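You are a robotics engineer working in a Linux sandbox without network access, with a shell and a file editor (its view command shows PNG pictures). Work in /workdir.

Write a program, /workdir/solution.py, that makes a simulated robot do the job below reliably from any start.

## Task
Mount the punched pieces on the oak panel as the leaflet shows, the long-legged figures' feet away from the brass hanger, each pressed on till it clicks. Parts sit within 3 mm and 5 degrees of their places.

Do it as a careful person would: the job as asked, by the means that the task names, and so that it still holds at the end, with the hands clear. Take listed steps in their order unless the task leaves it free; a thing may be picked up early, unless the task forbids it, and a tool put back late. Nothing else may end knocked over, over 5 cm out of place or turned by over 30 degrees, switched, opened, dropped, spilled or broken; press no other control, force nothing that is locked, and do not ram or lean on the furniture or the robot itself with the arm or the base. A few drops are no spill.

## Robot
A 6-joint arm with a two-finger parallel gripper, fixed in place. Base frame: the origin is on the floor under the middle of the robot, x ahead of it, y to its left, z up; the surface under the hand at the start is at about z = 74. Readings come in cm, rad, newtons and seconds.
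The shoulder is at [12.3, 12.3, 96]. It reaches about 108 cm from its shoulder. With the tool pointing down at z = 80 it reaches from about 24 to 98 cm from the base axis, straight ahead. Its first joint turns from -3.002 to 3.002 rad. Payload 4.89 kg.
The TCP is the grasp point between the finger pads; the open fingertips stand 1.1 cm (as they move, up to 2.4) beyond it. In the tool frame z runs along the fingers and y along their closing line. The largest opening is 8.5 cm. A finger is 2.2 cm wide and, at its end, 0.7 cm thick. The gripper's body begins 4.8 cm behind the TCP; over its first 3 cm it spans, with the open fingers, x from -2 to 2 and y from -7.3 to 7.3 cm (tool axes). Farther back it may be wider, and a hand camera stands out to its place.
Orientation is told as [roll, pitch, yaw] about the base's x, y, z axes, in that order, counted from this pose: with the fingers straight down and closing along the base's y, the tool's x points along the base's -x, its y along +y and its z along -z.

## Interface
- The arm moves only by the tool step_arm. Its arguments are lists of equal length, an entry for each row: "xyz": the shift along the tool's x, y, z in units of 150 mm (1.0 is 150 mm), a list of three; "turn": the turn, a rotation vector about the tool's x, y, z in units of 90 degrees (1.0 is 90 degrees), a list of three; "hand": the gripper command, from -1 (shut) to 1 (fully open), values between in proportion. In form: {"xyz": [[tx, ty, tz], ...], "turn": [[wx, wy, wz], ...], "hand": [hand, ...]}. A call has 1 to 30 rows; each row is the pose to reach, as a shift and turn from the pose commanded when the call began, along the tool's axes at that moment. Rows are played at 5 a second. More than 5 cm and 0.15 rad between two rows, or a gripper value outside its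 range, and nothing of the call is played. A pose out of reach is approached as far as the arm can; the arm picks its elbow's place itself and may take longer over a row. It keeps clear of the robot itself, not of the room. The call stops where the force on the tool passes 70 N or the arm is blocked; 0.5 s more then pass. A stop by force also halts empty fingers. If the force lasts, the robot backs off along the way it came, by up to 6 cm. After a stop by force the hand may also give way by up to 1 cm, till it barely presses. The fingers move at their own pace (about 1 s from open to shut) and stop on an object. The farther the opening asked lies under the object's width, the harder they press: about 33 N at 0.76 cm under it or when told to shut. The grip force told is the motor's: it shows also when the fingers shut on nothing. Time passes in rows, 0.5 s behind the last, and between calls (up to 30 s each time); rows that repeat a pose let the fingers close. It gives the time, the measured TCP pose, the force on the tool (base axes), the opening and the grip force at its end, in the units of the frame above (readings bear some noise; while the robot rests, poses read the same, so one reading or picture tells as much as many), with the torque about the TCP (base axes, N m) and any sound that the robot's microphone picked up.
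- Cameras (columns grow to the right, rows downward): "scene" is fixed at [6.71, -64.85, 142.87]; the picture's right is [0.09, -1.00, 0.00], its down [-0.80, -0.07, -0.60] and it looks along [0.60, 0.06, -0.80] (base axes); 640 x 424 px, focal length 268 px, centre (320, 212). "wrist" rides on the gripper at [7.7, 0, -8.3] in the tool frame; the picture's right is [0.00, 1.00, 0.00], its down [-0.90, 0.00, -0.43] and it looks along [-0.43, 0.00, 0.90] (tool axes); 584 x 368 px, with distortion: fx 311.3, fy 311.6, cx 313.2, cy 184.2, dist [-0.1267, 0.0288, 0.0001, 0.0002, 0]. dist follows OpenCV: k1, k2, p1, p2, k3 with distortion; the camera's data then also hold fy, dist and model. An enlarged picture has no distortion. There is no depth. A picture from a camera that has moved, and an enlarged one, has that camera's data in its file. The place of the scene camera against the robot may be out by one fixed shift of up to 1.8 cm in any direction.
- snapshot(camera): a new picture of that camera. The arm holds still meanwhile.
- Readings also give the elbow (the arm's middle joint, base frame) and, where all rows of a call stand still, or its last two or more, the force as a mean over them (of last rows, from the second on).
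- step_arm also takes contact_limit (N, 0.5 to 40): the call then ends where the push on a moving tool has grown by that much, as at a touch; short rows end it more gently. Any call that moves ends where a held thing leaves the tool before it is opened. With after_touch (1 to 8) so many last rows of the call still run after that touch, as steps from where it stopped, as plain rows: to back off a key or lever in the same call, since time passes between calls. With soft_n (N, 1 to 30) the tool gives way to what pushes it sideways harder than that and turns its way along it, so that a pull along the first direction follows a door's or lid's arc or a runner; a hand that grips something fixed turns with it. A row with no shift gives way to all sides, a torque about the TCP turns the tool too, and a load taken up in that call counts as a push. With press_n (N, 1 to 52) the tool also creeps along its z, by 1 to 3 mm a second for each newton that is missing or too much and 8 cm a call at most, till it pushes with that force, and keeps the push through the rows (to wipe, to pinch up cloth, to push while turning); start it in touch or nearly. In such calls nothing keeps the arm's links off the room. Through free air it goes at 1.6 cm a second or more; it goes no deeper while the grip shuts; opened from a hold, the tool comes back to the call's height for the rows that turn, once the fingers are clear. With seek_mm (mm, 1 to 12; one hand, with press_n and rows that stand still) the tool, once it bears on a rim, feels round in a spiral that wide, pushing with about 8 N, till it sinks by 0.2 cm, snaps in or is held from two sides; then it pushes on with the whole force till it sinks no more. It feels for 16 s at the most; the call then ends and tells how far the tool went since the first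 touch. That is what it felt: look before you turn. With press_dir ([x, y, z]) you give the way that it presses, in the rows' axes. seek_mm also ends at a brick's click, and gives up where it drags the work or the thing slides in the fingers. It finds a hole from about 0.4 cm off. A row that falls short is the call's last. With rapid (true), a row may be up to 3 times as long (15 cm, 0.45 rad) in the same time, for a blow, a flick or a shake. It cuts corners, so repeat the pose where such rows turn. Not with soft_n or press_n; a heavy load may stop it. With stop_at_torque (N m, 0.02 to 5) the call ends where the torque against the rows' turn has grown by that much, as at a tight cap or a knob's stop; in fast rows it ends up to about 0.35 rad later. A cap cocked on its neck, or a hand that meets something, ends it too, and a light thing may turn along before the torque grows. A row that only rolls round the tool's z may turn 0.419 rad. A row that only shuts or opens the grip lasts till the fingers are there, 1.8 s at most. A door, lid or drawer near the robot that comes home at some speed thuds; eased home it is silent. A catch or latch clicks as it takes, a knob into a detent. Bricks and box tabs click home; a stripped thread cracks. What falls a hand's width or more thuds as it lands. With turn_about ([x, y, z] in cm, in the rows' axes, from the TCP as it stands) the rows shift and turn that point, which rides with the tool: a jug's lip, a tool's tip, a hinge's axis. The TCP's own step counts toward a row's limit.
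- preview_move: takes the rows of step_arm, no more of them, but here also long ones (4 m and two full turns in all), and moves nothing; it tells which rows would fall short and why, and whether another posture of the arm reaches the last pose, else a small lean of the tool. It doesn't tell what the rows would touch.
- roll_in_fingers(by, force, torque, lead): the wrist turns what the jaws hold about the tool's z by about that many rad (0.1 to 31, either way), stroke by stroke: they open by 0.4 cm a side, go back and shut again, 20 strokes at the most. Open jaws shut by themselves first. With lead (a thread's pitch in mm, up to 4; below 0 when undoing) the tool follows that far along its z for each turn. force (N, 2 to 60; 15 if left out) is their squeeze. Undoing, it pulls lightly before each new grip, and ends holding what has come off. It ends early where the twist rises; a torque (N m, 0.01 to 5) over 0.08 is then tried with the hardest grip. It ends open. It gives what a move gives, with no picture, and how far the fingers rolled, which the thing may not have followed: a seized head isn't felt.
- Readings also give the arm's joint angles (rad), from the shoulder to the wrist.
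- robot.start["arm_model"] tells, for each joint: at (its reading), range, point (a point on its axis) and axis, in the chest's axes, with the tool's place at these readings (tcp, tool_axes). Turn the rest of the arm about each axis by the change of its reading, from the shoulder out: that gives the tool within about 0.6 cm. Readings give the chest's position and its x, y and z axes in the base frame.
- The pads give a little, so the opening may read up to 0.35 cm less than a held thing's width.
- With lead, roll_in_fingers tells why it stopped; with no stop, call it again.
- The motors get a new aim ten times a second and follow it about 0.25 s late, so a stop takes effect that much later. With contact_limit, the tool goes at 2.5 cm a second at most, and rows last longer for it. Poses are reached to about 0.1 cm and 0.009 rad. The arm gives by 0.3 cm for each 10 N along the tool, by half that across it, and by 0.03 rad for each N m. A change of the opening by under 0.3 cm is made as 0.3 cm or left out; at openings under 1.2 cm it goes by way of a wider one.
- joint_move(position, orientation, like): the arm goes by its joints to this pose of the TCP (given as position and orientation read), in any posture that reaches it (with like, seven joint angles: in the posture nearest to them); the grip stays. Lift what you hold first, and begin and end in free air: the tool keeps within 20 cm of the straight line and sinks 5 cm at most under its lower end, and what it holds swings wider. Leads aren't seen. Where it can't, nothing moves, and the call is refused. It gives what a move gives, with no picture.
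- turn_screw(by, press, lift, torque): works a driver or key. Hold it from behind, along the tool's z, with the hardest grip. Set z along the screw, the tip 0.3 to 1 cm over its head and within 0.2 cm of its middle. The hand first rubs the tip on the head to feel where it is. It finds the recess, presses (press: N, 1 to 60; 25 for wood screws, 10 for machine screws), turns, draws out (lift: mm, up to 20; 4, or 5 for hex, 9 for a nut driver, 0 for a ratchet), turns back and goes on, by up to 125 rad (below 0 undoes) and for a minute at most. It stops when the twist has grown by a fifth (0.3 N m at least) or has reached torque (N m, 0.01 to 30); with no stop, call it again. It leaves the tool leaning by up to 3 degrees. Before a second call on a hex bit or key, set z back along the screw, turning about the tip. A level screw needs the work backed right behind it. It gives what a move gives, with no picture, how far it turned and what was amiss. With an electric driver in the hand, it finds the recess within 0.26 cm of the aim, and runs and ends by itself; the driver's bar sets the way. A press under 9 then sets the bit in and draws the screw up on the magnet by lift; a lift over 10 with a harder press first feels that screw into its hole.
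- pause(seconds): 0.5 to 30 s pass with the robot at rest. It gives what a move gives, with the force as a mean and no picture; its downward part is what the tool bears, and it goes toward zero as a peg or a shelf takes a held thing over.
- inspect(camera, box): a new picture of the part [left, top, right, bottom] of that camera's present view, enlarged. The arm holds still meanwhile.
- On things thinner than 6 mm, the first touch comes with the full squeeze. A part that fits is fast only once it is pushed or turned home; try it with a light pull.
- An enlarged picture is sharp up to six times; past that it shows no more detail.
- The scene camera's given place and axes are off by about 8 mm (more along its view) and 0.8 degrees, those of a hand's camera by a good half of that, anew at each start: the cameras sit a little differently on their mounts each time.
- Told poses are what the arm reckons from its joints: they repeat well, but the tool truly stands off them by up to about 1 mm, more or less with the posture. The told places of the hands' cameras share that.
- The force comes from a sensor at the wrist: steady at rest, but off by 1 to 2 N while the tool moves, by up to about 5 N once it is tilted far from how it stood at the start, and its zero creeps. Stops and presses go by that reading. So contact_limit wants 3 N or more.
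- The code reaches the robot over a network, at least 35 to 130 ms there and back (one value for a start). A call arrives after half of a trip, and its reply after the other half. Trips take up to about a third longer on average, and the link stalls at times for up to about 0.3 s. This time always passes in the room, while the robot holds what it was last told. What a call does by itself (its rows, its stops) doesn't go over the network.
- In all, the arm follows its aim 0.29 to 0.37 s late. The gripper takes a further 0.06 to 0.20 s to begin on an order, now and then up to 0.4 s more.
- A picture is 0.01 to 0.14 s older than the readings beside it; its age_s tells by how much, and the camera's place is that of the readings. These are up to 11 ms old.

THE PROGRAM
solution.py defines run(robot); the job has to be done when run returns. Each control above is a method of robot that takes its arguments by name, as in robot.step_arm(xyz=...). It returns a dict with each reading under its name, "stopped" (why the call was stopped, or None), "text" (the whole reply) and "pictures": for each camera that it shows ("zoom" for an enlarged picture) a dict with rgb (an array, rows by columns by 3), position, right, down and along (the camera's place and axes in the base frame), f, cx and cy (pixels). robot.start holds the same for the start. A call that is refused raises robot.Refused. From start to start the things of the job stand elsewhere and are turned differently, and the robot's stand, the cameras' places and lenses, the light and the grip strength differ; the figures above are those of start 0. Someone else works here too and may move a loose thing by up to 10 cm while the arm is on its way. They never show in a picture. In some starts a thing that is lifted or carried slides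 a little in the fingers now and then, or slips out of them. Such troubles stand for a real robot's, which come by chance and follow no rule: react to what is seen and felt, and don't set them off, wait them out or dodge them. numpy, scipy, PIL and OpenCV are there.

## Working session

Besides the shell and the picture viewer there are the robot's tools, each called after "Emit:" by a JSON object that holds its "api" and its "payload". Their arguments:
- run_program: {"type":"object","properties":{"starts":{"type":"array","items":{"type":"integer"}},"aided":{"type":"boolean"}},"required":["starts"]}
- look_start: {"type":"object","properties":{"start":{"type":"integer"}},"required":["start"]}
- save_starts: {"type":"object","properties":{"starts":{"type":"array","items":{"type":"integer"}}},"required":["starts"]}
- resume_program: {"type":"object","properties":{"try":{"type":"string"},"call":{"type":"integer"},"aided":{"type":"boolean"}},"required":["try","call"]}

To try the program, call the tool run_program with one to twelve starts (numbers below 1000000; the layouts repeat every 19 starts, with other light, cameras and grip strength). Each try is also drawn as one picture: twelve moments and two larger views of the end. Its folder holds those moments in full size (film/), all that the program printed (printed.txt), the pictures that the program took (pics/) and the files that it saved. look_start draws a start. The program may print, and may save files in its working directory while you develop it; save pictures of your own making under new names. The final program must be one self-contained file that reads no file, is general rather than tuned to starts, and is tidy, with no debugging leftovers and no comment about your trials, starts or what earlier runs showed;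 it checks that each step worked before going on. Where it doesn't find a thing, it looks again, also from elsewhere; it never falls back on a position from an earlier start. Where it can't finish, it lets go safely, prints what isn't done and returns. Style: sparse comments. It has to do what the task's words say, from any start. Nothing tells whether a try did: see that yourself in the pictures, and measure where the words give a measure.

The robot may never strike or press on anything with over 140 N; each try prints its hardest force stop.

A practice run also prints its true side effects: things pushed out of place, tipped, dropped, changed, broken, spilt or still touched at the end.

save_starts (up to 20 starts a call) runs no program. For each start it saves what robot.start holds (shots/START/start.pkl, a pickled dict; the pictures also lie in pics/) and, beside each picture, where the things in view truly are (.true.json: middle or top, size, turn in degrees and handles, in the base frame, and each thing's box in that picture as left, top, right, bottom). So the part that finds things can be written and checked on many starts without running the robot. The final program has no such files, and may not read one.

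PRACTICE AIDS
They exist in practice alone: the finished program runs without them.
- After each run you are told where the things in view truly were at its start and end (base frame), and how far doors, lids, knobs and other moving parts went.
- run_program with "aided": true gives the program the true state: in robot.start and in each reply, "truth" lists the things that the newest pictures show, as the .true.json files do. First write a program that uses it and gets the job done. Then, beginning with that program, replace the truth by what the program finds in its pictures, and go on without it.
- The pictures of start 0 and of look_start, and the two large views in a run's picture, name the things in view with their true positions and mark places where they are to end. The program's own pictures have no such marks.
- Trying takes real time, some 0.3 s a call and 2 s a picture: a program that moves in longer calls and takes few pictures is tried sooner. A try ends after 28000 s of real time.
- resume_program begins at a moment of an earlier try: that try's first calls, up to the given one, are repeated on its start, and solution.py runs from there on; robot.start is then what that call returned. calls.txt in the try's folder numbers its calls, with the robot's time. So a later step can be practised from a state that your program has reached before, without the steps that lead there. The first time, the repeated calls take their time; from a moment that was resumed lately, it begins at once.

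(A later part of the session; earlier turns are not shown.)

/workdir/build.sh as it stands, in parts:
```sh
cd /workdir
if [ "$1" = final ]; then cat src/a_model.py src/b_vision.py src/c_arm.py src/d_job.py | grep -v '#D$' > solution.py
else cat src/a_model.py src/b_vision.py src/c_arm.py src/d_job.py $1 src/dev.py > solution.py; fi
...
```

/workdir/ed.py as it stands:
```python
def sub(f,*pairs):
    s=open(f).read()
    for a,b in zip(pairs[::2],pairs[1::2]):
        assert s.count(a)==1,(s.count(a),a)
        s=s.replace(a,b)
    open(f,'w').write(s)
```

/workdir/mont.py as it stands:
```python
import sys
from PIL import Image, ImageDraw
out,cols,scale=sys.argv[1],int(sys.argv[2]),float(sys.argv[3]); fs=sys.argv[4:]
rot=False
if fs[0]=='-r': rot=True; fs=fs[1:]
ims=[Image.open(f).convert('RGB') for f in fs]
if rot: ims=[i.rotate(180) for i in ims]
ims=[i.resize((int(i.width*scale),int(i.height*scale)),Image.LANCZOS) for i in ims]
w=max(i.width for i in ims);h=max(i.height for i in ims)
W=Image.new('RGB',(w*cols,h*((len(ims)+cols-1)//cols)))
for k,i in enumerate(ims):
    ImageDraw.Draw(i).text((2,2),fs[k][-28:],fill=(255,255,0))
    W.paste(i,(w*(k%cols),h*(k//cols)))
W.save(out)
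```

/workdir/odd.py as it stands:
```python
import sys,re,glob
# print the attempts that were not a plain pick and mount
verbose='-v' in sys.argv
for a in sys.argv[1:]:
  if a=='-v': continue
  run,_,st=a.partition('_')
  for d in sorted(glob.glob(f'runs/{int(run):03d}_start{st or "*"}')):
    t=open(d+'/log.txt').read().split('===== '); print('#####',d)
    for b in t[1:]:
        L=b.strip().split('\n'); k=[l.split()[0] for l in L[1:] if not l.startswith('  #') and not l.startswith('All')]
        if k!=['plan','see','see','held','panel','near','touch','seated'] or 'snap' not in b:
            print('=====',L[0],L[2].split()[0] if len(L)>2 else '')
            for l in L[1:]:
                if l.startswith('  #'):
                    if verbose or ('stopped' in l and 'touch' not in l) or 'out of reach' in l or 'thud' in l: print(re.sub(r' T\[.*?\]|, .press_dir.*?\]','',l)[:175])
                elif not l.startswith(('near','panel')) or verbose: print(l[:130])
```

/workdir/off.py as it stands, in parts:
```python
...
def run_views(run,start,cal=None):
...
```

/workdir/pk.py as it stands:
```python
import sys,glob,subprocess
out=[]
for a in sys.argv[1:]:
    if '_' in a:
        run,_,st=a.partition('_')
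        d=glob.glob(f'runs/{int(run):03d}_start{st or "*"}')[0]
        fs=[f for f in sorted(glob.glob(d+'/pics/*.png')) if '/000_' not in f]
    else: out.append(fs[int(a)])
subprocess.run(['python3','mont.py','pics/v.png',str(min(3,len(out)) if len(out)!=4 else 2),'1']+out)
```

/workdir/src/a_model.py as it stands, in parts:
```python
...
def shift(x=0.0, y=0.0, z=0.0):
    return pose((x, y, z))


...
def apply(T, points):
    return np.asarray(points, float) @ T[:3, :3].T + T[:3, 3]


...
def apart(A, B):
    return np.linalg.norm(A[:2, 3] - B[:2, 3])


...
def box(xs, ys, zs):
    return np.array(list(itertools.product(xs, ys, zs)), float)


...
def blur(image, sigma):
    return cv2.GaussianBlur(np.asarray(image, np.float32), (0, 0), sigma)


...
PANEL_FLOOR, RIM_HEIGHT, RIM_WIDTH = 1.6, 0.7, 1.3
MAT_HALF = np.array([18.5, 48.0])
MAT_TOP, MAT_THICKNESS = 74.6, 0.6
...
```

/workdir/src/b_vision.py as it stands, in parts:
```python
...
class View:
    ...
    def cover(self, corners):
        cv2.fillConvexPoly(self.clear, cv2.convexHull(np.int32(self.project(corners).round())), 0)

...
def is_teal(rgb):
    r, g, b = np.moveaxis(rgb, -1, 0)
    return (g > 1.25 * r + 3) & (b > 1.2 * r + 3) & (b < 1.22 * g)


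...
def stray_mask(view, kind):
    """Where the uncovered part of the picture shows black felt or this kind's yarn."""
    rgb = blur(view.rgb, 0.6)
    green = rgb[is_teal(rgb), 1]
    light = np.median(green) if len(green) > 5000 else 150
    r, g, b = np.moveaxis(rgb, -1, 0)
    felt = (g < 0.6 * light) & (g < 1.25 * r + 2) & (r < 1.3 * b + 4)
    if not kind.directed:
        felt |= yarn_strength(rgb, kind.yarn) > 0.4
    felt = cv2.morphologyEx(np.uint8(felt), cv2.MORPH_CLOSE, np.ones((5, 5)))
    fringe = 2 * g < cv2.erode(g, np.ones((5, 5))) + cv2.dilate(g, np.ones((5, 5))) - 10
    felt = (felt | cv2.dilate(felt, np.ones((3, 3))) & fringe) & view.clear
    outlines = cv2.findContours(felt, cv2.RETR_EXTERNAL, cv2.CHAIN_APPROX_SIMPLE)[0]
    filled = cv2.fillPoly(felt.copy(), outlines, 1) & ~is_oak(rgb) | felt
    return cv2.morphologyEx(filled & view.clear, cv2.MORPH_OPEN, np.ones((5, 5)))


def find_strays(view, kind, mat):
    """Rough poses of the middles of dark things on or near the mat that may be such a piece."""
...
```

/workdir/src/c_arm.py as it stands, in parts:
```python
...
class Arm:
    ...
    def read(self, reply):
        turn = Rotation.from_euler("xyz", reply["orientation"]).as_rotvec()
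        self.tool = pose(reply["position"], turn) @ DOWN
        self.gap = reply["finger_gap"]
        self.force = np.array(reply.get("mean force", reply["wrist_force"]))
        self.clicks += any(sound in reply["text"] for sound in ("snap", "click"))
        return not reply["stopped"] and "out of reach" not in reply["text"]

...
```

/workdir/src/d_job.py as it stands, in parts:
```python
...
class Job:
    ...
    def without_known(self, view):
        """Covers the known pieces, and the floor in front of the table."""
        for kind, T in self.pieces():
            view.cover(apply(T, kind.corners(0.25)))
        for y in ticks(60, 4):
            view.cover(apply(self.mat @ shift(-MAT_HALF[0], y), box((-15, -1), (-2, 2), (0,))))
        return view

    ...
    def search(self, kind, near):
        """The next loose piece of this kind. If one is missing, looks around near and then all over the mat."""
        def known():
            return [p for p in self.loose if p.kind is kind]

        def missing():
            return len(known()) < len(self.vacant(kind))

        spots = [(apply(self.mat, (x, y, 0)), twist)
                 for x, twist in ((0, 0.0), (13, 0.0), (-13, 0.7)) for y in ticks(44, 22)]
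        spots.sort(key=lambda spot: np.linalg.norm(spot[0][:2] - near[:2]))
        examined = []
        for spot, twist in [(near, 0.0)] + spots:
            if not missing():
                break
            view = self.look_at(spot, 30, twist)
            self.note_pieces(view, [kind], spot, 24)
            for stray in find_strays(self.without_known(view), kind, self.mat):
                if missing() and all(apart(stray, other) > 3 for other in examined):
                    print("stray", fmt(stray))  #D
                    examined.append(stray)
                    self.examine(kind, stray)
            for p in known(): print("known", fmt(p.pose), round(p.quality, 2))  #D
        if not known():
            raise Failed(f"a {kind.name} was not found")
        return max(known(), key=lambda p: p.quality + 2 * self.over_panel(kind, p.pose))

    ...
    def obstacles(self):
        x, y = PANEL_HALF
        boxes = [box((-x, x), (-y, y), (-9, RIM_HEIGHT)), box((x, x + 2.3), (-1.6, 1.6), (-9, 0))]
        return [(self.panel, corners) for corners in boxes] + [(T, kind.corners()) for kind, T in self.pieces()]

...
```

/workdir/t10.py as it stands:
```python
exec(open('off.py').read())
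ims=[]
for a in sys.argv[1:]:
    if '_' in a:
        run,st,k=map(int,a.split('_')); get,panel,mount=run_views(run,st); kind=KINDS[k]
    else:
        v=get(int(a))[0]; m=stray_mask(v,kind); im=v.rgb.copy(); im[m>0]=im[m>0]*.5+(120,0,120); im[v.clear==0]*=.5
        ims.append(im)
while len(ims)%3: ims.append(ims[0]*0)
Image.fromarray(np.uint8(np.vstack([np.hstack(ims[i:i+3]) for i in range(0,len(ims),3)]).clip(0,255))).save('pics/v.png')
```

Emit:
{"api": "run_program", "payload": {"starts": [21,40,65,77,47,48,51], "aided": true}}

```text
start 21: the program ran to its end; ended at 811 s after 399 calls; force stops 0; side effects: none; picture: runs/022_start21/film.png
truly, at the start (base frame, cm): oak panel middle [60.4, -19.3, 75.7], turned 36.0 degrees; diamond border middle [68.9, 11.5, 75.5], turned -135.0 degrees; diamond border middle [34.7, -26.5, 75.5], turned -66.0 degrees; red ladder strip middle [67.6, -4.0, 75.5], turned -135.0 degrees; red ladder strip middle [89.9, 2.8, 75.5], turned -56.0 degrees; red ladder strip middle [22.5, -46.5, 75.5], turned -14.0 degrees; red ladder strip middle [51.8, -39.1, 75.5], turned -135.0 degrees; yellow ladder strip middle [85.0, 14.4, 75.5], turned 59.0 degrees; yellow ladder strip middle [35.4, -48.2, 75.5], turned -172.0 degrees; horned figure block middle [78.2, 6.1, 76.3], turned -17.0 degrees; horned figure block middle [46.7, -54.0, 76.3], turned -94.0 degrees; long-legged figure block middle [80.8, -11.4, 76.1], turned -133.0 degrees; long-legged figure block middle [36.4, -61.7, 76.1], turned 45.0 degrees; teal project board middle [57.0, -18.9, 74.3], turned -135.0 degrees
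truly, at the end (base frame, cm): oak panel middle [60.4, -19.3, 75.7], turned 36.0 degrees; diamond border middle [67.4, -29.0, 77.1], turned -144.0 degrees; diamond border middle [54.7, -11.5, 77.1], turned 36.0 degrees; red ladder strip middle [64.8, -11.6, 77.1], turned -144.0 degrees; red ladder strip middle [70.5, -19.4, 77.1], turned -145.0 degrees; red ladder strip middle [51.6, -21.1, 77.1], turned 36.0 degrees; red ladder strip middle [57.3, -29.0, 77.1], turned -144.0 degrees; yellow ladder strip middle [58.2, -16.3, 77.1], turned -144.0 degrees; yellow ladder strip middle [63.9, -24.2, 77.1], turned -144.0 degrees; horned figure block middle [61.5, -13.9, 77.9], turned 36.0 degrees; horned figure block middle [54.9, -18.7, 77.9], turned 36.0 degrees; long-legged figure block middle [67.2, -21.8, 77.7], turned 36.0 degrees; long-legged figure block middle [60.6, -26.6, 77.7], turned 36.0 degrees; teal project board middle [57.0, -18.9, 74.3], turned -135.0 degrees; panel leaflet middle [83.3, -41.0, 87.3], turned -145.0 degrees
All twelve pieces are mounted. tries 25 snaps 12 lay 5
real 960 cpu 101 pics 106

start 40: the program ran to its end; ended at 525 s after 284 calls; force stops 0; side effects: none; picture: runs/022_start40/film.png
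truly, at the start (base frame, cm): oak panel middle [60.4, -19.3, 75.7], turned 36.0 degrees; diamond border middle [68.9, 11.5, 75.5], turned -135.0 degrees; diamond border middle [34.7, -26.5, 75.5], turned -66.0 degrees; red ladder strip middle [67.6, -4.0, 75.5], turned -135.0 degrees; red ladder strip middle [89.9, 2.8, 75.5], turned -56.0 degrees; red ladder strip middle [22.5, -46.5, 75.5], turned -14.0 degrees; red ladder strip middle [51.8, -39.1, 75.5], turned -135.0 degrees; yellow ladder strip middle [85.0, 14.3, 75.5], turned 59.0 degrees; yellow ladder strip middle [35.4, -48.2, 75.5], turned -172.0 degrees; horned figure block middle [78.2, 6.1, 76.3], turned -17.0 degrees; horned figure block middle [46.7, -54.0, 76.3], turned -94.0 degrees; long-legged figure block middle [80.8, -11.4, 76.1], turned -133.0 degrees; long-legged figure block middle [36.4, -61.8, 76.1], turned 45.0 degrees; teal project board middle [57.0, -18.9, 74.3], turned -135.0 degrees
truly, at the end (base frame, cm): oak panel middle [60.4, -19.3, 75.7], turned 36.0 degrees; diamond border middle [54.7, -11.5, 77.1], turned -144.0 degrees; diamond border middle [67.4, -29.0, 77.1], turned 36.0 degrees; red ladder strip middle [64.9, -11.6, 77.1], turned -144.0 degrees; red ladder strip middle [70.5, -19.4, 77.1], turned -144.0 degrees; red ladder strip middle [51.6, -21.1, 77.1], turned 36.0 degrees; red ladder strip middle [57.3, -29.0, 77.1], turned -144.0 degrees; yellow ladder strip middle [58.2, -16.3, 77.1], turned 36.0 degrees; yellow ladder strip middle [63.9, -24.2, 77.1], turned -144.0 degrees; horned figure block middle [61.5, -14.0, 77.9], turned 36.0 degrees; horned figure block middle [54.9, -18.7, 77.9], turned 36.0 degrees; long-legged figure block middle [67.2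, -21.8, 77.7], turned 36.0 degrees; long-legged figure block middle [60.6, -26.6, 77.7], turned 36.0 degrees; teal project board middle [57.0, -18.9, 74.3], turned -135.0 degrees; panel leaflet middle [83.3, -41.0, 87.3], turned -145.0 degrees
All twelve pieces are mounted. tries 17 snaps 12 lay 0
real 724 cpu 55 pics 73

start 65: the program ran to its end; ended at 840 s after 398 calls; force stops 0; side effects: none; picture: runs/022_start65/film.png
truly, at the start (base frame, cm): oak panel middle [64.9, -34.1, 75.7], turned -135.0 degrees; diamond border middle [86.9, 3.6, 75.5], turned 103.0 degrees; diamond border middle [38.4, -37.9, 75.5], turned -109.0 degrees; red ladder strip middle [67.1, -9.7, 75.5], turned 130.0 degrees; red ladder strip middle [102.6, -19.3, 75.5], turned 167.0 degrees; red ladder strip middle [47.1, -50.6, 75.5], turned 123.0 degrees; red ladder strip middle [58.4, -53.1, 75.5], turned -135.0 degrees; yellow ladder strip middle [99.6, -6.0, 75.5], turned 128.0 degrees; yellow ladder strip middle [41.1, -64.2, 75.5], turned 124.0 degrees; horned figure block middle [78.7, -9.1, 76.3], turned -45.0 degrees; horned figure block middle [51.6, -59.8, 76.3], turned 45.0 degrees; long-legged figure block middle [86.4, -29.2, 76.1], turned -14.0 degrees; long-legged figure block middle [29.0, -52.2, 76.1], turned -129.0 degrees; teal project board middle [63.8, -32.9, 74.3], turned -135.0 degrees
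truly, at the end (base frame, cm): oak panel middle [65.0, -34.1, 75.7], turned -135.0 degrees; diamond border middle [56.6, -25.6, 77.1], turned 45.0 degrees; diamond border middle [71.8, -40.9, 77.1], turned -135.0 degrees; red ladder strip middle [66.6, -24.1, 77.1], turned 45.0 degrees; red ladder strip middle [73.4, -31.0, 77.1], turned -135.0 degrees; red ladder strip middle [61.8, -42.5, 77.1], turned -135.0 degrees; red ladder strip middle [55.0, -35.6, 77.1], turned -135.0 degrees; yellow ladder strip middle [67.6, -36.7, 77.1], turned 45.0 degrees; yellow ladder strip middle [60.8, -29.9, 77.1], turned -135.0 degrees; horned figure block middle [70.5, -33.8, 77.9], turned -135.0 degrees; horned figure block middle [64.7, -39.6, 77.9], turned -135.0 degrees; long-legged figure block middle [57.9, -32.7, 77.7], turned -135.0 degrees; long-legged figure block middle [63.7, -27.0, 77.7], turned -135.0 degrees; teal project board middle [63.8, -33.0, 74.3], turned -135.0 degrees; panel leaflet middle [84.1, -60.9, 87.3], turned -147.0 degrees
All twelve pieces are mounted. tries 25 snaps 12 lay 4
real 1024 cpu 126 pics 110

start 77: the program ran to its end; ended at 491 s after 282 calls; force stops 0; side effects: none; picture: runs/022_start77/film.png
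truly, at the start (base frame, cm): oak panel middle [47.4, -23.5, 75.7], turned -135.0 degrees; diamond border middle [58.8, 2.8, 75.5], turned 106.0 degrees; diamond border middle [25.6, -18.5, 75.5], turned 42.0 degrees; red ladder strip middle [56.7, -7.4, 75.5], turned -135.0 degrees; red ladder strip middle [64.4, 15.0, 75.5], turned 126.0 degrees; red ladder strip middle [19.7, -44.1, 75.5], turned -20.0 degrees; red ladder strip middle [34.9, -34.4, 75.5], turned -128.0 degrees; yellow ladder strip middle [69.4, 5.4, 75.5], turned -139.0 degrees; yellow ladder strip middle [27.7, -36.4, 75.5], turned 40.0 degrees; horned figure block middle [83.9, 7.1, 76.3], turned 82.0 degrees; horned figure block middle [24.9, -63.8, 76.3], turned 14.0 degrees; long-legged figure block middle [73.8, -7.5, 76.1], turned 104.0 degrees; long-legged figure block middle [35.2, -45.9, 76.1], turned 21.0 degrees
truly, at the end (base frame, cm): oak panel middle [47.4, -23.4, 75.7], turned -135.0 degrees; diamond border middle [38.9, -15.0, 77.1], turned 45.0 degrees; diamond border middle [54.2, -30.2, 77.1], turned 45.0 degrees; red ladder strip middle [48.9, -13.4, 77.1], turned -135.0 degrees; red ladder strip middle [37.4, -25.0, 77.1], turned 45.0 degrees; red ladder strip middle [55.7, -20.2, 77.1], turned 45.0 degrees; red ladder strip middle [44.2, -31.8, 77.1], turned -135.0 degrees; yellow ladder strip middle [50.0, -26.0, 77.1], turned -135.0 degrees; yellow ladder strip middle [43.1, -19.2, 77.1], turned 45.0 degrees; horned figure block middle [47.1, -28.9, 77.9], turned -135.0 degrees; horned figure block middle [52.8, -23.1, 77.9], turned -135.0 degrees; long-legged figure block middle [46.0, -16.3, 77.7], turned -135.0 degrees; long-legged figure block middle [40.2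, -22.1, 77.7], turned -135.0 degrees; teal project board middle [46.2, -22.4, 74.3], turned -135.0 degrees; panel leaflet middle [67.5, -47.8, 87.3], turned -138.0 degrees
All twelve pieces are mounted. tries 17 snaps 12 lay 0
real 677 cpu 52 pics 74

start 47: the program ran to its end; ended at 733 s after 383 calls; force stops 0; side effects: none; picture: runs/022_start47/film.png
truly, at the start (base frame, cm): oak panel middle [70.9, -28.3, 75.7], turned -135.0 degrees; diamond border middle [85.9, 9.7, 75.5], turned -117.0 degrees; diamond border middle [30.5, -43.8, 75.5], turned -147.0 degrees; red ladder strip middle [74.0, -9.4, 75.5], turned -127.0 degrees; red ladder strip middle [102.9, -4.3, 75.5], turned 142.0 degrees; red ladder strip middle [52.2, -46.5, 75.5], turned -39.0 degrees; red ladder strip middle [51.6, -22.2, 75.5], turned -56.0 degrees; yellow ladder strip middle [100.7, -17.9, 75.5], turned -9.0 degrees; yellow ladder strip middle [56.5, -63.0, 75.5], turned -157.0 degrees; horned figure block middle [86.7, -5.9, 76.3], turned -133.0 degrees; horned figure block middle [36.4, -59.0, 76.3], turned 127.0 degrees; long-legged figure block middle [96.6, 5.5, 76.1], turned 44.0 degrees; long-legged figure block middle [43.5, -67.2, 76.1], turned -81.0 degrees
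truly, at the end (base frame, cm): oak panel middle [70.9, -28.3, 75.7], turned -135.0 degrees; diamond border middle [62.5, -19.9, 77.1], turned -135.0 degrees; diamond border middle [77.7, -35.2, 77.1], turned -135.0 degrees; red ladder strip middle [72.5, -18.3, 77.1], turned -135.0 degrees; red ladder strip middle [79.3, -25.2, 77.1], turned 45.0 degrees; red ladder strip middle [67.7, -36.7, 77.1], turned 45.0 degrees; red ladder strip middle [60.9, -29.9, 77.1], turned -135.0 degrees; yellow ladder strip middle [66.7, -24.1, 77.1], turned -135.0 degrees; yellow ladder strip middle [73.5, -30.9, 77.1], turned -135.0 degrees; horned figure block middle [76.4, -28.1, 77.9], turned -135.0 degrees; horned figure block middle [70.6, -33.8, 77.9], turned -135.0 degrees; long-legged figure block middle [69.6, -21.2, 77.7], turned -135.0 degrees; long-legged figure block middle [63.8, -27.0, 77.7], turned -135.0 degrees; teal project board middle [69.7, -27.2, 74.3], turned -135.0 degrees; panel leaflet middle [90.5, -55.1, 87.3], turned -140.0 degrees
All twelve pieces are mounted. tries 26 snaps 12 lay 5
real 867 cpu 75 pics 100

start 48: the program ran to its end; ended at 1212 s after 523 calls; force stops 0; side effects: none; picture: runs/022_start48/film.png
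truly, at the start (base frame, cm): oak panel middle [59.7, -19.3, 75.7], turned -144.0 degrees; diamond border middle [72.9, 9.1, 75.5], turned -135.0 degrees; diamond border middle [30.5, -33.3, 75.5], turned -135.0 degrees; red ladder strip middle [74.8, 5.1, 75.5], turned -45.0 degrees; red ladder strip middle [99.2, -7.7, 75.5], turned 25.0 degrees; red ladder strip middle [63.5, -43.7, 75.5], turned 139.0 degrees; red ladder strip middle [48.2, -35.4, 75.5], turned 133.0 degrees; yellow ladder strip middle [92.7, 7.4, 75.5], turned -71.0 degrees; yellow ladder strip middle [44.7, -61.3, 75.5], turned -45.0 degrees; horned figure block middle [80.3, -1.2, 76.3], turned -22.0 degrees; horned figure block middle [48.9, -48.2, 76.3], turned 45.0 degrees; long-legged figure block middle [88.2, -11.0, 76.1], turned 82.0 degrees; long-legged figure block middle [30.1, -55.3, 76.1], turned 152.0 degrees
truly, at the end (base frame, cm): oak panel middle [59.7, -19.3, 75.7], turned -144.0 degrees; diamond border middle [52.6, -9.7, 77.1], turned -143.0 degrees; diamond border middle [65.4, -27.1, 77.1], turned -143.0 degrees; red ladder strip middle [62.7, -9.6, 77.1], turned 36.0 degrees; red ladder strip middle [49.6, -19.3, 77.1], turned -144.0 degrees; red ladder strip middle [68.4, -17.4, 77.1], turned -144.0 degrees; red ladder strip middle [55.3, -27.1, 77.1], turned -144.0 degrees; yellow ladder strip middle [56.1, -14.5, 77.1], turned 36.0 degrees; yellow ladder strip middle [61.9, -22.3, 77.1], turned 37.0 degrees; horned figure block middle [65.1, -19.8, 77.9], turned -144.0 degrees; horned figure block middle [58.6, -24.7, 77.9], turned -144.0 degrees; long-legged figure block middle [59.4, -12.1, 77.7], turned -144.0 degrees; long-legged figure block middle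 [52.8, -16.9, 77.7], turned -144.0 degrees; teal project board middle [60.9, -21.3, 74.3], turned -135.0 degrees; panel leaflet middle [80.3, -46.4, 87.3], turned -135.0 degrees
All twelve pieces are mounted. tries 36 snaps 12 lay 9
real 1334 cpu 237 pics 159

start 51: the program ran to its end; ended at 848 s after 464 calls; force stops 0; side effects: none; picture: runs/022_start51/film.png
truly, at the start (base frame, cm): oak panel middle [65.6, -26.0, 75.7], turned -135.0 degrees; diamond border middle [76.4, 5.6, 75.5], turned -135.0 degrees; diamond border middle [45.7, -33.8, 75.5], turned 146.0 degrees; red ladder strip middle [76.0, -12.4, 75.5], turned -17.0 degrees; red ladder strip middle [98.7, 3.8, 75.5], turned 143.0 degrees; red ladder strip middle [41.1, -39.7, 75.5], turned 62.0 degrees; red ladder strip middle [58.5, -45.8, 75.5], turned -147.0 degrees; yellow ladder strip middle [67.4, 4.7, 75.4], turned 128.0 degrees; yellow ladder strip middle [58.8, -58.2, 75.3], turned -61.0 degrees; horned figure block middle [85.9, -0.1, 76.3], turned 96.0 degrees; horned figure block middle [47.9, -53.8, 76.3], turned -132.0 degrees; long-legged figure block middle [97.6, -17.1, 76.1], turned 60.0 degrees; long-legged figure block middle [30.9, -46.7, 76.1], turned -28.0 degrees
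truly, at the end (base frame, cm): oak panel middle [65.6, -26.0, 75.7], turned -135.0 degrees; diamond border middle [57.1, -17.6, 77.1], turned -135.0 degrees; diamond border middle [72.4, -32.8, 77.1], turned -135.0 degrees; red ladder strip middle [74.0, -22.8, 77.1], turned -135.0 degrees; red ladder strip middle [67.1, -16.0, 77.1], turned 45.0 degrees; red ladder strip middle [55.6, -27.5, 77.1], turned 45.0 degrees; red ladder strip middle [62.4, -34.4, 77.1], turned -135.0 degrees; yellow ladder strip middle [61.4, -21.8, 77.1], turned 45.0 degrees; yellow ladder strip middle [68.2, -28.6, 77.1], turned 45.0 degrees; horned figure block middle [71.1, -25.7, 77.9], turned -135.0 degrees; horned figure block middle [65.3, -31.5, 77.9], turned -135.0 degrees; long-legged figure block middle [64.2, -18.9, 77.7], turned -135.0 degrees; long-legged figure block middle [58.5, -24.7, 77.7], turned -135.0 degrees; teal project board middle [64.4, -24.8, 74.3], turned -135.0 degrees; panel leaflet middle [86.0, -46.1, 87.3], turned -135.0 degrees
All twelve pieces are mounted. tries 30 snaps 12 lay 7
real 1034 cpu 90 pics 120
```

```bash
cd /workdir && for d in runs/022_*; do echo $d drops $(grep -c ^DROP $d/log.txt) drags $(grep -c ^drag $d/log.txt) locate $(grep -c ^locate $d/log.txt) $(grep '^=====' $d/log.txt | awk '{print $NF}' | uniq -c | awk '{printf "%s ",$1}'); done; python3 odd.py 22_48 | grep -v '^see \|^known\|^evid' | cut -c1-110 | awk '/^=====/{k=$(NF-1); n[k]++} {L[k]=L[k] "\n" $0} END{m=0; for(k in n) if(n[k]>m){m=n[k];b=k}; print L[b]}' | head -90
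```

```text
runs/022_start21 drops 7 drags 0 locate 1 3 3 2 1 1 1 4 2 1 4 2 1
runs/022_start40 drops 5 drags 0 locate 1 1 2 1 1 1 1 1 1 2 2 2 2
runs/022_start47 drops 8 drags 0 locate 1 2 2 1 3 2 1 2 6 2 2 2 1
runs/022_start48 drops 6 drags 0 locate 1 2 1 4 2 1 6 14 2 1 1 1 1
runs/022_start51 drops 10 drags 0 locate 1 3 2 4 2 2 2 2 3 2 2 2 4
runs/022_start65 drops 6 drags 1 locate 1 1 2 1 2 1 6 3 2 2 1 2 2
runs/022_start77 drops 5 drags 0 locate 1 1 1 2 2 2 1 1 1 2 2 1 1

===== yellow ladder strip 6 #250
plan 0.13 0.0 0.0 0.0 0.0 0.0 0.0 0.0 0.0
DROP 0.84 [ 66.32 -18.07  82.34] yaw-43.2 rp[4.03 2.21]
===== yellow ladder strip 6 #261
stray [ 64.48 -20.7   75.85] yaw143.6 rp[0. 0.]
outline [ 64.12 -20.47  77.54] yaw144.9 rp[0.   4.82] [0.91 0.04 1.  ] [0.04 0.77 1.  ]
plan 0.32 2.0 3.14 -1.0 0.79 0.0 0.0 0.0 0.0
outline [ 66.84 -21.91  77.5 ] yaw-41.2 rp[ -0.   174.92] [0.13 0.55 1.  ] [0.   0.76 1.  ]
===== yellow ladder strip 6 #271
stray [ 68.54 -30.37  75.85] yaw45.2 rp[0. 0.]
outline [ 64.71 -20.88  77.85] yaw150.2 rp[-114.56    5.61] [0.85 0.04 1.  ] [0.17 0.47 1.  ]
plan 0.05 1.0 3.14 0.0 0.0 0.0 0.0 0.0 0.0
outline [ 63.92 -20.66  77.87] yaw152.1 rp[-114.48    5.31] [0.89 0.   1.  ] [0.38 0.38 1.  ]
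===== yellow ladder strip 6 #281
stray [ 68.54 -30.37  75.85] yaw45.2 rp[0. 0.]
outline [ 63.25 -19.91  77.49] yaw145.7 rp[132.31   4.37] [0.75 0.06 1.  ] [0.12 0.64 1.  ]
plan 8.54 2.0 3.14 0.0 0.0 -0.45 0.0 0.0 0.0
outline [ 63.94 -20.26  77.44] yaw141.5 rp[132.9    6.07] [0.87 0.06 1.  ] [0.   0.74 1.  ]
plan 8.57 3.0 3.14 -1.0 0.0 0.0 -0.07 0.4 0.0
outline [ 64.15 -20.35  77.45] yaw140.4 rp[132.9    6.38] [0.83 0.   1.  ] [0.25 0.51 1.  ]
===== yellow ladder strip 6 #293
stray [ 68.55 -30.41  75.85] yaw35.8 rp[0. 0.]
outline [ 64.99 -21.18  77.91] yaw144.3 rp[17.31  0.61] [0.8  0.03 1.  ] [0.05 0.6  1.  ]
plan 0.06 2.0 3.14 0.0 0.0 0.0 0.0 0.0 0.0
outline [ 64.11 -20.42  77.94] yaw147.6 rp[-162.5     5.18] [0.88 0.   1.  ] [0.05 0.72 1.  ]
plan 0.06 2.0 3.14 0.0 0.0 0.0 0.0 0.0 0.0
outline [ 64.13 -20.4   77.97] yaw148.2 rp[-162.48    6.28] [0.87 0.   1.  ] [0.06 0.7  1.  ]
outline [ 64.11 -20.38  78.01] yaw152.1 rp[-162.3    11.75] [0.83 0.   1.  ] [0.03 0.73 1.  ]
===== yellow ladder strip 6 #311
stray [ 68.54 -30.37  75.85] yaw45.2 rp[0. 0.]
outline [ 64.84 -21.24  77.88] yaw144.8 rp[-59.44   4.23] [0.82 0.02 1.  ] [0.06 0.58 1.  ]
plan 1.04 3.0 3.14 -1.0 0.0 0.0 0.0 0.0 0.0
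outline [ 64.21 -20.13  77.88] yaw137.8 rp[120.61   8.08] [0.86 0.   1.  ] [0.3  0.48 1.  ]
===== yellow ladder strip 6 #321
stray [ 68.54 -30.37  75.85] yaw45.2 rp[0. 0.]
outline [ 64.64 -21.02  78.1 ] yaw145.3 rp[ 0.   13.08] [0.83 0.08 1.  ] [0.08 0.49 1.  ]
plan 0.49 2.0 3.14 0.0 0.79 0.0 0.0 0.0 0.0
outline [ 64.03 -20.52  78.1 ] yaw-35.7 rp[  0.   166.73] [0.97 0.02 1.  ] [0.03 0.83 1.  ]
plan 0.35 2.0 3.14 0.0 0.79 0.0 0.0 0.0 0.0
outline [ 64.07 -20.5   78.1 ] yaw-35.9 rp[  0.   167.07] [0.96 0.02 1.  ] [0.03 0.82 1.  ]
outline [ 69.59 -24.63  78.06] yaw-36.8 rp[  0.   167.68] [0.19 0.06 1.  ] [0.01 0.31 1.  ]
===== yellow ladder strip 6 #335
stray [ 68.54 -30.37  75.85] yaw45.2 rp[0. 0.]
outline [ 64.65 -21.12  77.85] yaw-41.5 rp[-121.7    -7.26] [0.83 0.02 1.  ] [0.04 0.59 1.  ]
plan 2.03 1.0 3.14 1.0 0.0 0.0 0.0 0.0 0.0
outline [ 64.6  -20.74  77.86] yaw-43.8 rp[-121.41   -8.14] [0.93 0.   1.  ] [0.36 0.46 1.  ]
===== yellow ladder strip 6 #345
stray [ 68.54 -30.37  75.85] yaw45.2 rp[0. 0.]
outline [ 64.81 -21.04  77.44] yaw-8.4 rp[-114.8    33.56] [0.8  0.06 1.  ] [0.07 0.67 1.  ]
plan 2.36 1.0 0.0 3.0 0.0 0.0 0.0 0.0 0.0
outline [ 64.32 -20.47  77.46] yaw-18.6 rp[-114.77   33.12] [0.92 0.   1.  ] [0.32 0.5  1.  ]
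===== yellow ladder strip 6 #355
stray [ 68.54 -30.37  75.85] yaw45.2 rp[0. 0.]
outline [ 64.18 -20.74  77.75] yaw145.7 rp[-53.31   4.29] [0.83 0.02 1.  ] [0.03 0.7  1.  ]
plan 4.97 3.0 0.0 1.0 0.0 0.0 0.0 0.4 0.0
outline [ 64.71 -20.74  77.76] yaw133.7 rp[126.25  10.13] [0.92 0.   1.  ] [0.37 0.44 1.  ]
===== yellow ladder strip 6 #365
stray [ 68.54 -30.37  75.85] yaw45.2 rp[0. 0.]
outline [ 65.03 -21.33  77.95] yaw140.6 rp[-137.54   -4.67] [0.8  0.04 1.  ] [0.07 0.61 1.  ]
plan 4.39 1.0 3.14 0.0 0.0 0.0 0.0 0.4 0.0
outline [ 63.68 -21.05  77.95] yaw144.3 rp[-140.08   -6.89] [0.88 0.   1.  ] [0.2  0.52 1.  ]
plan 5.26 2.0 3.14 1.0 0.0 0.35 0.0 0.0 0.0
outline [ 63.92 -20.56  77.92] yaw138.1 rp[-140.68   -6.2 ] [0.79 0.09 1.  ] [0.01 0.78 1.  ]
outline [ 63.92 -20.56  77.89] yaw137.0 rp[-141.92   -7.13] [0.8  0.05 1.  ] [0.01 0.78 1.  ]
lay [ 46.9  -33.37  74.6 ] yaw-106.3 rp[  25.9  -178.13] 0.73
===== yellow ladder strip 6 #385
plan 0.1 2.0 3.14 0.0 0.79 0.0 0.0 0.0 0.0
outline [ 47.7  -33.43  75.47] yaw-92.8 rp[ -0.   179.28] [0.98 0.02 1.  ] [0.01 0.98 1.  ]
plan 0.11 2.0 3.14 0.0 0.79 0.0 0.0 0.0 0.0
outline [ 47.69 -33.46  75.47] yaw-92.9 rp[   0.   -179.86] [0.98 0.02 1.  ] [0.01 1.   1.  ]
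outline [ 47.68 -33.5   75.51] yaw-92.9 rp[   0.   -178.88] [0.99 0.01 1.  ] [-0.01  1.02  1.  ]
lay [ 48.33 -38.5   79.32] yaw-89.8 rp[-0. 90.] 0.13
===== yellow ladder strip 6 #398
plan 0.84 0.0 3.14 0.0 0.79 0.0 0.0 0.0 0.0
lay [ 41.25 -36.22  76.4 ] yaw-89.8 rp[0. 0.] 0.34
held [-0.57 -0.13 -1.95] yaw179.5 rp[ 0.43 45.41] was [-0.51  0.01 -1.8 ] yaw179.9 rp[-0.08 45.12] 0.975 0.98
```

```bash
cd /workdir && grep 'snapshot' runs/022_start48/log.txt | awk '$1>="#261" && $1<="#282" && length($1)==4'; python3 pk.py 22_48 $(grep 'snapshot' runs/022_start48/log.txt | awk '$1>="#261" && $1<="#272" && length($1)==4 {print substr($3,4)}')
```

```text
  #261 snapshot pic69
  #263 snapshot pic70
  #265 snapshot pic71
  #267 snapshot pic72
  #269 snapshot pic73
  #271 snapshot pic74
  #273 snapshot pic75
  #275 snapshot pic76
  #277 snapshot pic77
  #279 snapshot pic78
  #281 snapshot pic79
```

View /workdir/pics/v.png

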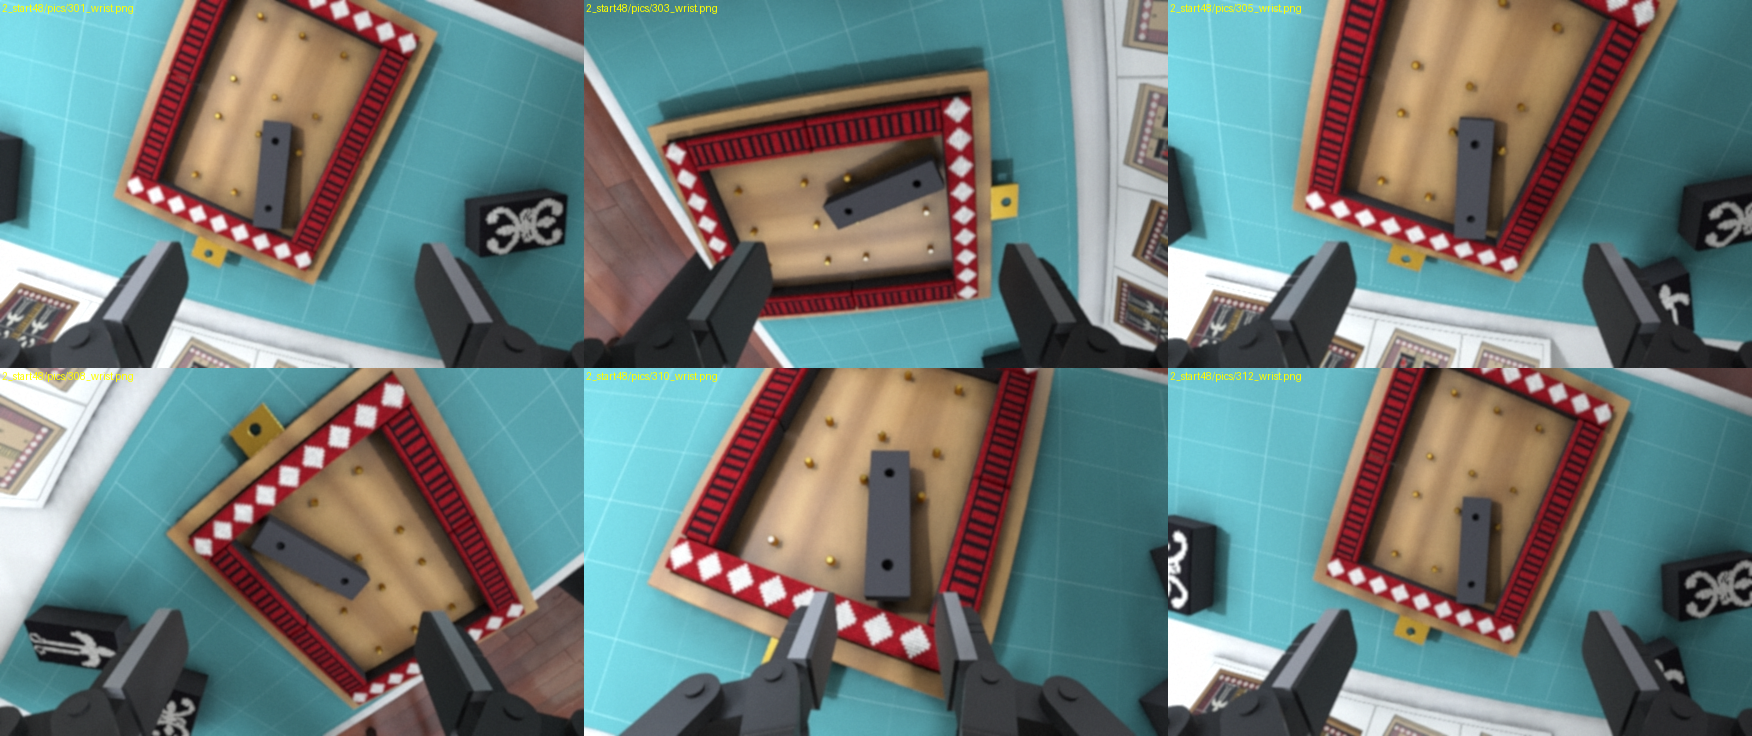

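```bash
cd /workdir && python3 t10.py 22_48_2 70 71 72 73 74 78; cat > /tmp/a.py <<'E'
exec(open('off.py').read())
get,panel,mount=run_views(22,48)
for i,(x,y) in ((70,(300,190)),(71,(305,180)),(73,(303,150))):
    v=get(i)[0]; rgb=blur(v.rgb,.6); g=rgb[is_teal(rgb),1]
    print(rgb[y,x],np.median(g),len(g))
E
python3 /tmp/a.py
```

```text
[68.77 70.83 77.97] 143.19127 72553
[77.49 80.21 88.78] 158.89655 84669
[79.98 82.01 91.29] 133.38702 97354
```

View /workdir/pics/v.png

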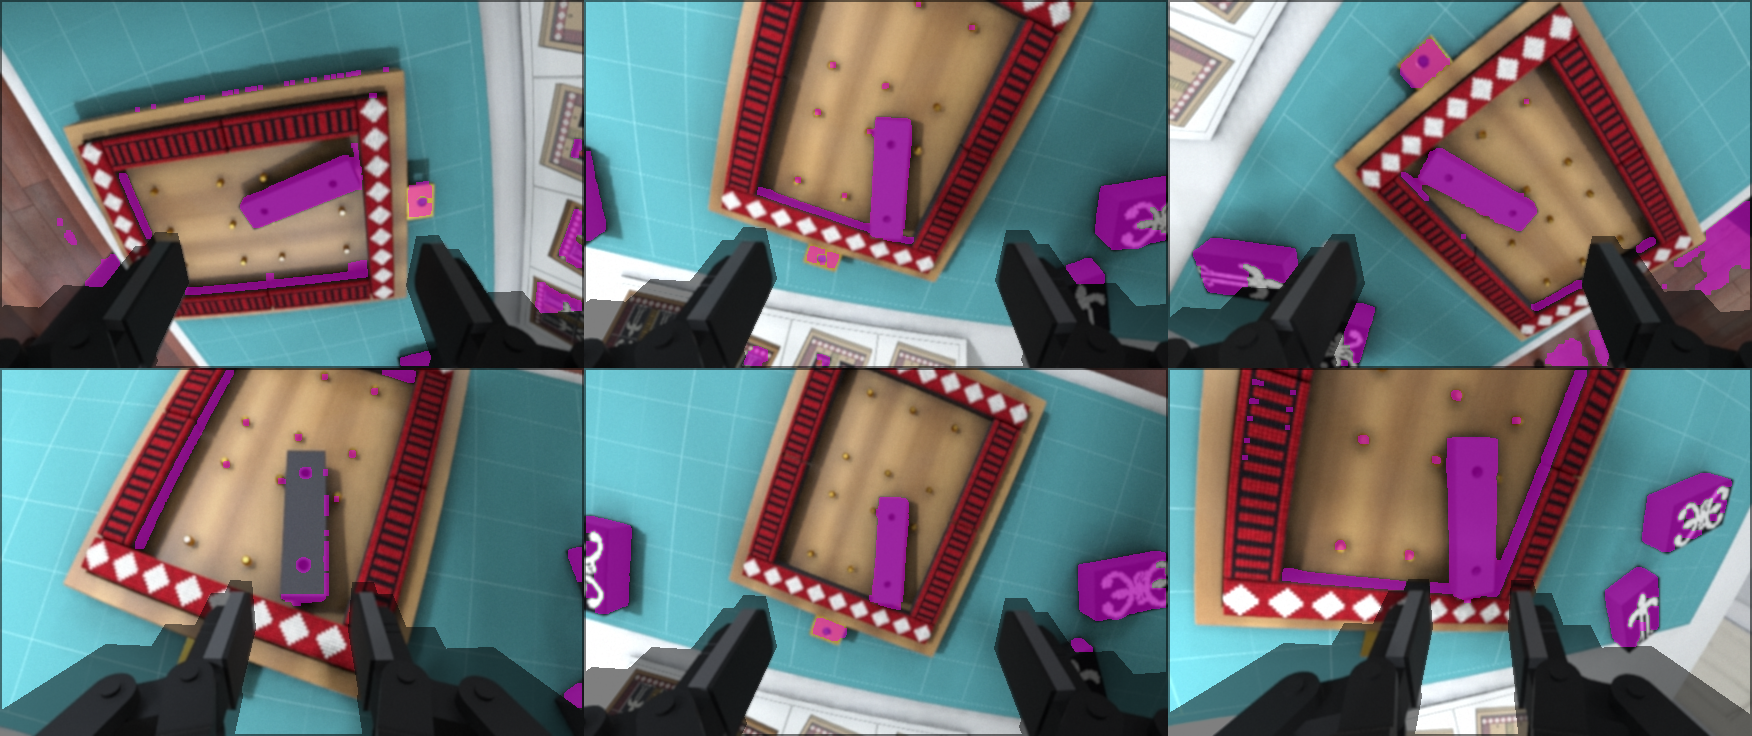

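```bash
cd /workdir && python3 - <<'E'
from ed import sub
sub('src/b_vision.py','(g < 0.6 * light)','(g < 0.72 * light)')
sub('src/a_model.py','''MAT_HALF = np''','''HANGER = box((13.4, 15.7), (-1.6, 1.6), (-PANEL_FLOOR, 0))
MAT_HALF = np''')
sub('src/d_job.py',
'''        """Covers the known pieces, and the floor in front of the table."""
''','''        """Covers the hanger, the known pieces and the floor in front of the table."""
        view.cover(apply(self.panel, HANGER))
''',
'''        boxes = [box((-x, x), (-y, y), (-9, RIM_HEIGHT)), box((x, x + 2.3), (-1.6, 1.6), (-9, 0))]
''','''        boxes = [box((-x, x), (-y, y), (-9, RIM_HEIGHT)), HANGER]
''',
'''            for stray in find_strays(self.without_known(view), kind, self.mat):
''','''            strays = find_strays(self.without_known(view), kind, self.mat)
            for stray in sorted(strays, key=lambda T: apart(T, shift(*near))):
''')
E
python3 t17.py | cut -c1-170; for s in 47 65; do python3 odd.py 22_$s | grep -v '^known\|^evid' | cut -c1-130 | awk '/^=====/{k=$(NF-1); n[k]++} {L[k]=L[k] "\n" $0} END{m=0; for(k in n) if(n[k]>m){m=n[k];b=k}; print L[b]}' | head -40; done
```

```text
15 7 39 red la [74.5, -3.4, 75.9] | was 75.98 89.99 | [74.8  -3.23 76.05] yaw152.6 rp[90.    0.88] [0.98 0.02 1.  ] [0.08 0.92 1.  ]
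17 22 35 red la [63.5, -24.1, 75.5] | was 75.51 0.0 | [ 63.58 -24.14  75.79] yaw137.1 rp[-0.    0.86] [0.98 0.02 1.  ] [0.39 0.61 1.  ]
17 22 81 long-l [63.8, -27.0, 76.1] | was 76.11 -0.0 | [ 63.72 -27.1   76.22] yaw170.5 rp[-0.   -0.43] [0.98 0.02 1.  ] [0.01 0.99 1.  ]
17 22 96 long-l [30.7, -42.9, 77.3] | was 77.22 89.98 | [ 30.64 -42.96  77.35] yaw138.3 rp[89.99  1.09] [0.97 0.03 1.  ] [0.02 0.98 1.  ]
17 23 38 red la [61.0, -5.6, 75.9] | was 76.1 90.0 | [61.14 -5.39 76.12] yaw158.3 rp[89.96 -2.6 ] [0.99 0.01 1.  ] [0.08 0.92 1.  ]
17 23 43 red la [60.9, 1.5, 75.9] | was 75.96 89.99 | [60.99  1.83 75.97] yaw157.3 rp[90.    0.39] [0.98 0.02 1.  ] [0.04 0.96 1.  ]
17 23 110 horned [54.9, -2.4, 77.3] | was 77.35 89.99 | [54.97 -2.3  77.37] yaw148.5 rp[90.    0.26] [0.99 0.01 1.  ] [0.12 0.88 1.  ]
17 23 129 long-l [38.3, -32.0, 76.1] | was 76.17 0.0 | [ 38.48 -31.76  76.26] yaw113.0 rp[-0.  -0.3] [0.98 0.02 1.  ] [0.02 0.98 1.  ]
17 26 20 diamon [70.5, 2.5, 75.7] | was 75.73 90.0 | [70.51  2.57 75.83] yaw163.9 rp[89.99  1.04] [0.98 0.02 1.  ] [0.04 0.96 1.  ]
17 26 54 red la [29.2, -25.1, 75.5] | was 75.65 90.0 | [ 29.26 -24.89  75.72] yaw63.8 rp[-0.    0.61] [0.95 0.05 1.  ] [0.   0.99 1.  ]
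17 26 174 yellow [64.1, -4.0, 75.5] | was 75.55 0.0 | [64.15 -3.84 75.79] yaw110.3 rp[-0.    2.18] [0.94 0.06 1.  ] [0.01 0.99 1.  ]
17 33 60 yellow [49.8, -25.4, 75.9] | was 75.68 89.95 | [ 49.78 -25.42  75.66] yaw138.3 rp[89.99 -1.23] [0.93 0.07 1.  ] [0.05 0.95 1.  ]
17 37 156 horned [49.8, -48.1, 77.3] | was 77.13 90.0 | [ 49.78 -48.22  77.28] yaw144.8 rp[90.   -0.27] [0.97 0.03 1.  ] [0.01 1.   1.  ]

===== yellow ladder strip 7 #196
plan 6.42 0.0 3.14 0.0 0.0 0.25 0.0 0.0 0.0
see [100.81 -17.97  76.48] yaw81.4 rp[0.27 0.05] 0.996 1.0
see [100.83 -17.97  76.5 ] yaw81.4 rp[ 0.06 -0.06] 0.996 1.0
lay [ 91.18 -17.02  76.44] yaw45.2 rp[0. 0.] 0.48
held [-0.11  0.22 -1.2 ] yaw-179.9 rp[ 4.74 -0.22] was [-0.02  0.29 -1.24] yaw-179.7 rp[14.27 -0.12] 0.987 0.98
===== yellow ladder strip 7 #209
plan 0.34 0.0 0.0 0.0 0.0 0.0 0.0 0.0 0.0
see [ 91.24 -17.04  76.47] yaw45.1 rp[0.06 0.01] 0.996 1.0
see [ 91.23 -17.02  76.49] yaw45.1 rp[0.02 0.  ] 0.996 1.0
DROP 0.61 [ 76.34 -21.39  82.39] yaw-10.4 rp[ 3.13 -4.06]
===== yellow ladder strip 7 #220
stray [ 80.03 -16.88  75.85] yaw141.6 rp[0. 0.]
outline [ 79.5  -16.81  75.93] yaw142.4 rp[89.99 -1.1 ] [0.95 0.05 1.  ] [0.02 0.98 1.  ]
plan 0.08 3.0 3.14 0.0 0.0 0.0 0.0 0.0 0.0
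outline [ 79.58 -16.83  75.93] yaw142.9 rp[89.99 -1.43] [0.97 0.03 1.  ] [0.02 0.98 1.  ]
outline [ 79.58 -16.82  75.95] yaw142.5 rp[89.99 -1.22] [0.97 0.03 1.  ] [0.02 0.96 1.  ]
lay [ 81.9  -15.    75.89] yaw135.2 rp[90.  0.] 0.1
===== yellow ladder strip 7 #238
plan 0.83 3.0 0.0 0.0 0.79 0.0 0.0 0.0 0.0
outline [ 81.23 -15.52  75.9 ] yaw134.3 rp[90.    0.47] [0.96 0.03 1.  ] [0.01 1.01 1.  ]
outline [ 81.18 -15.48  75.92] yaw133.9 rp[90.    0.45] [0.97 0.02 1.  ] [0.02 0.99 1.  ]
lay [ 82.68 -15.12  79.37] yaw90.2 rp[ -0. -90.] 0.75
===== yellow ladder strip 7 #250
plan 0.69 0.0 0.0 0.0 0.79 0.0 0.0 0.0 0.0
see [ 82.94 -15.15  79.47] yaw89.8 rp[ -0.09 -89.41] 0.995 1.0
see [ 82.93 -15.14  79.46] yaw89.5 rp[ -0.16 -89.3 ] 0.992 1.0
lay [ 84.1  -15.63  76.44] yaw135.2 rp[0. 0.] 0.18
held [-0.66 -0.05 -1.95] yaw-0.2 rp[  0.89 -45.48] was [-0.51 -0.01 -1.79] yaw-0.3 rp[  0.21 -45.01] 0.979 1.0

===== red ladder strip 5 #122
plan 7.64 0.0 3.14 0.0 0.0 0.35 0.0 0.0 0.0
see [102.5  -19.36  76.29] yaw77.3 rp[0.19 0.41] 0.989 1.0
see [102.49 -19.37  76.31] yaw77.2 rp[-0.17  0.27] 0.989 1.0
lay [ 90.8  -14.51  76.32] yaw90.2 rp[0. 0.] 0.45
held [-0.12 -0.04 -1.46] yaw-179.7 rp[ 9.84 -0.42] was [-0.05  0.33 -1.62] yaw179.9 rp[20.22  0.04] 0.975 1.0
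===== red ladder strip 5 #135
plan 0.37 0.0 3.14 0.0 0.0 0.0 0.0 0.0 0.0
see [ 90.77 -14.51  76.3 ] yaw90.4 rp[-0.09  0.23] 0.991 1.0
see [ 90.78 -14.51  76.33] yaw90.4 rp[-0.27  0.07] 0.985 1.0
DROP 0.89 [ 74.74 -29.39  82.29] yaw131.4 rp[-5.38 -0.3 ]
===== red ladder strip 5 #146
stray [ 68.71 -63.74  75.85] yaw45.2 rp[0. 0.]
outline [ 68.4  -63.15  77.85] yaw45.1 rp[12.45 98.07] [0.55 0.44 1.  ] [0.16 0.84 1.  ]
outline [ 69.2  -63.17  76.93] yaw-142.0 rp[ -0.93 -91.06] [0.59 0.41 1.  ] [0.17 0.83 1.  ]
outline [ 67.85 -64.1   78.06] yaw136.2 rp[28.78 83.7 ] [0.58 0.42 1.  ] [0.26 0.74 1.  ]
stray [ 76.71 -27.83  75.85] yaw135.2 rp[0. 0.]
outline [ 76.31 -27.86  76.02] yaw135.8 rp[-15.18  -1.25] [0.92 0.08 1.  ] [0.04 0.96 1.  ]
plan 5.59 3.0 3.14 0.0 0.0 0.45 0.0 0.0 0.0
outline [ 76.35 -27.73  76.04] yaw139.9 rp[164.95 -12.88] [0.99 0.   1.  ] [0.15 0.83 1.  ]
outline [ 76.33 -27.61  76.1 ] yaw-46.8 rp[   0.   -179.73] [0.97 0.02 1.  ] [0.07 0.8  1.  ]
  #165 t351.6 n4  p[80.1, -24.21, 79.37] o[-1.044, 0.005, -0.822] F[-0.9, 1.3, -0.4] g3.45/0.2 out of reach, approached as far as 
drag [0.08 2.5  0.  ] yaw0.0 rp[0. 0.]
===== red ladder strip 5 #171
stray [ 68.8  -64.54  75.85] yaw45.2 rp[0. 0.]
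outline [ 68.61 -63.29  77.08] yaw165.7 rp[ 6.24 77.64] [0.56 0.44 1.  ] [0.21 0.79 1.  ]
outline [ 68.2  -63.36  77.42] yaw20.8 rp[  3.77 -73.98] [0.57 0.43 1.  ] [0.22 0.78 1.  ]
outline [ 68.33 -63.28  77.07] yaw-170.7 rp[-2.89 71.55] [0.57 0.43 1.  ] [0.19 0.81 1.  ]
stray [ 77.14 -25.61  75.85] yaw135.2 rp[0. 0.]
outline [ 76.66 -25.56  75.87] yaw135.4 rp[90.   -0.05] [0.97 0.03 1.  ] [0.03 0.97 1.  ]
plan 0.87 3.0 0.0 0.0 0.79 0.0 0.0 0.0 0.0
outline [ 76.63 -25.53  75.88] yaw135.0 rp[90.    0.15] [0.99 0.01 1.  ] [0.04 0.96 1.  ]
outline [ 76.59 -25.5   75.89] yaw134.9 rp[90.   0.3] [0.99 0.01 1.  ] [0.01 0.98 1.  ]
lay [ 78.11 -25.36  79.25] yaw90.2 rp[ -0. -90.] 0.75
===== red ladder strip 5 #196
plan 0.73 0.0 0.0 0.0 0.79 0.0 0.0 0.0 0.0
see [ 78.09 -25.24  79.33] yaw89.8 rp[ -0.33 -89.26] 0.978 1.0
see [ 78.09 -25.28  79.39] yaw90.5 rp[ -0.25 -89.44] 0.973 1.0
lay [ 76.69 -23.05  76.32] yaw135.2 rp[0. 0.] 0.28
```

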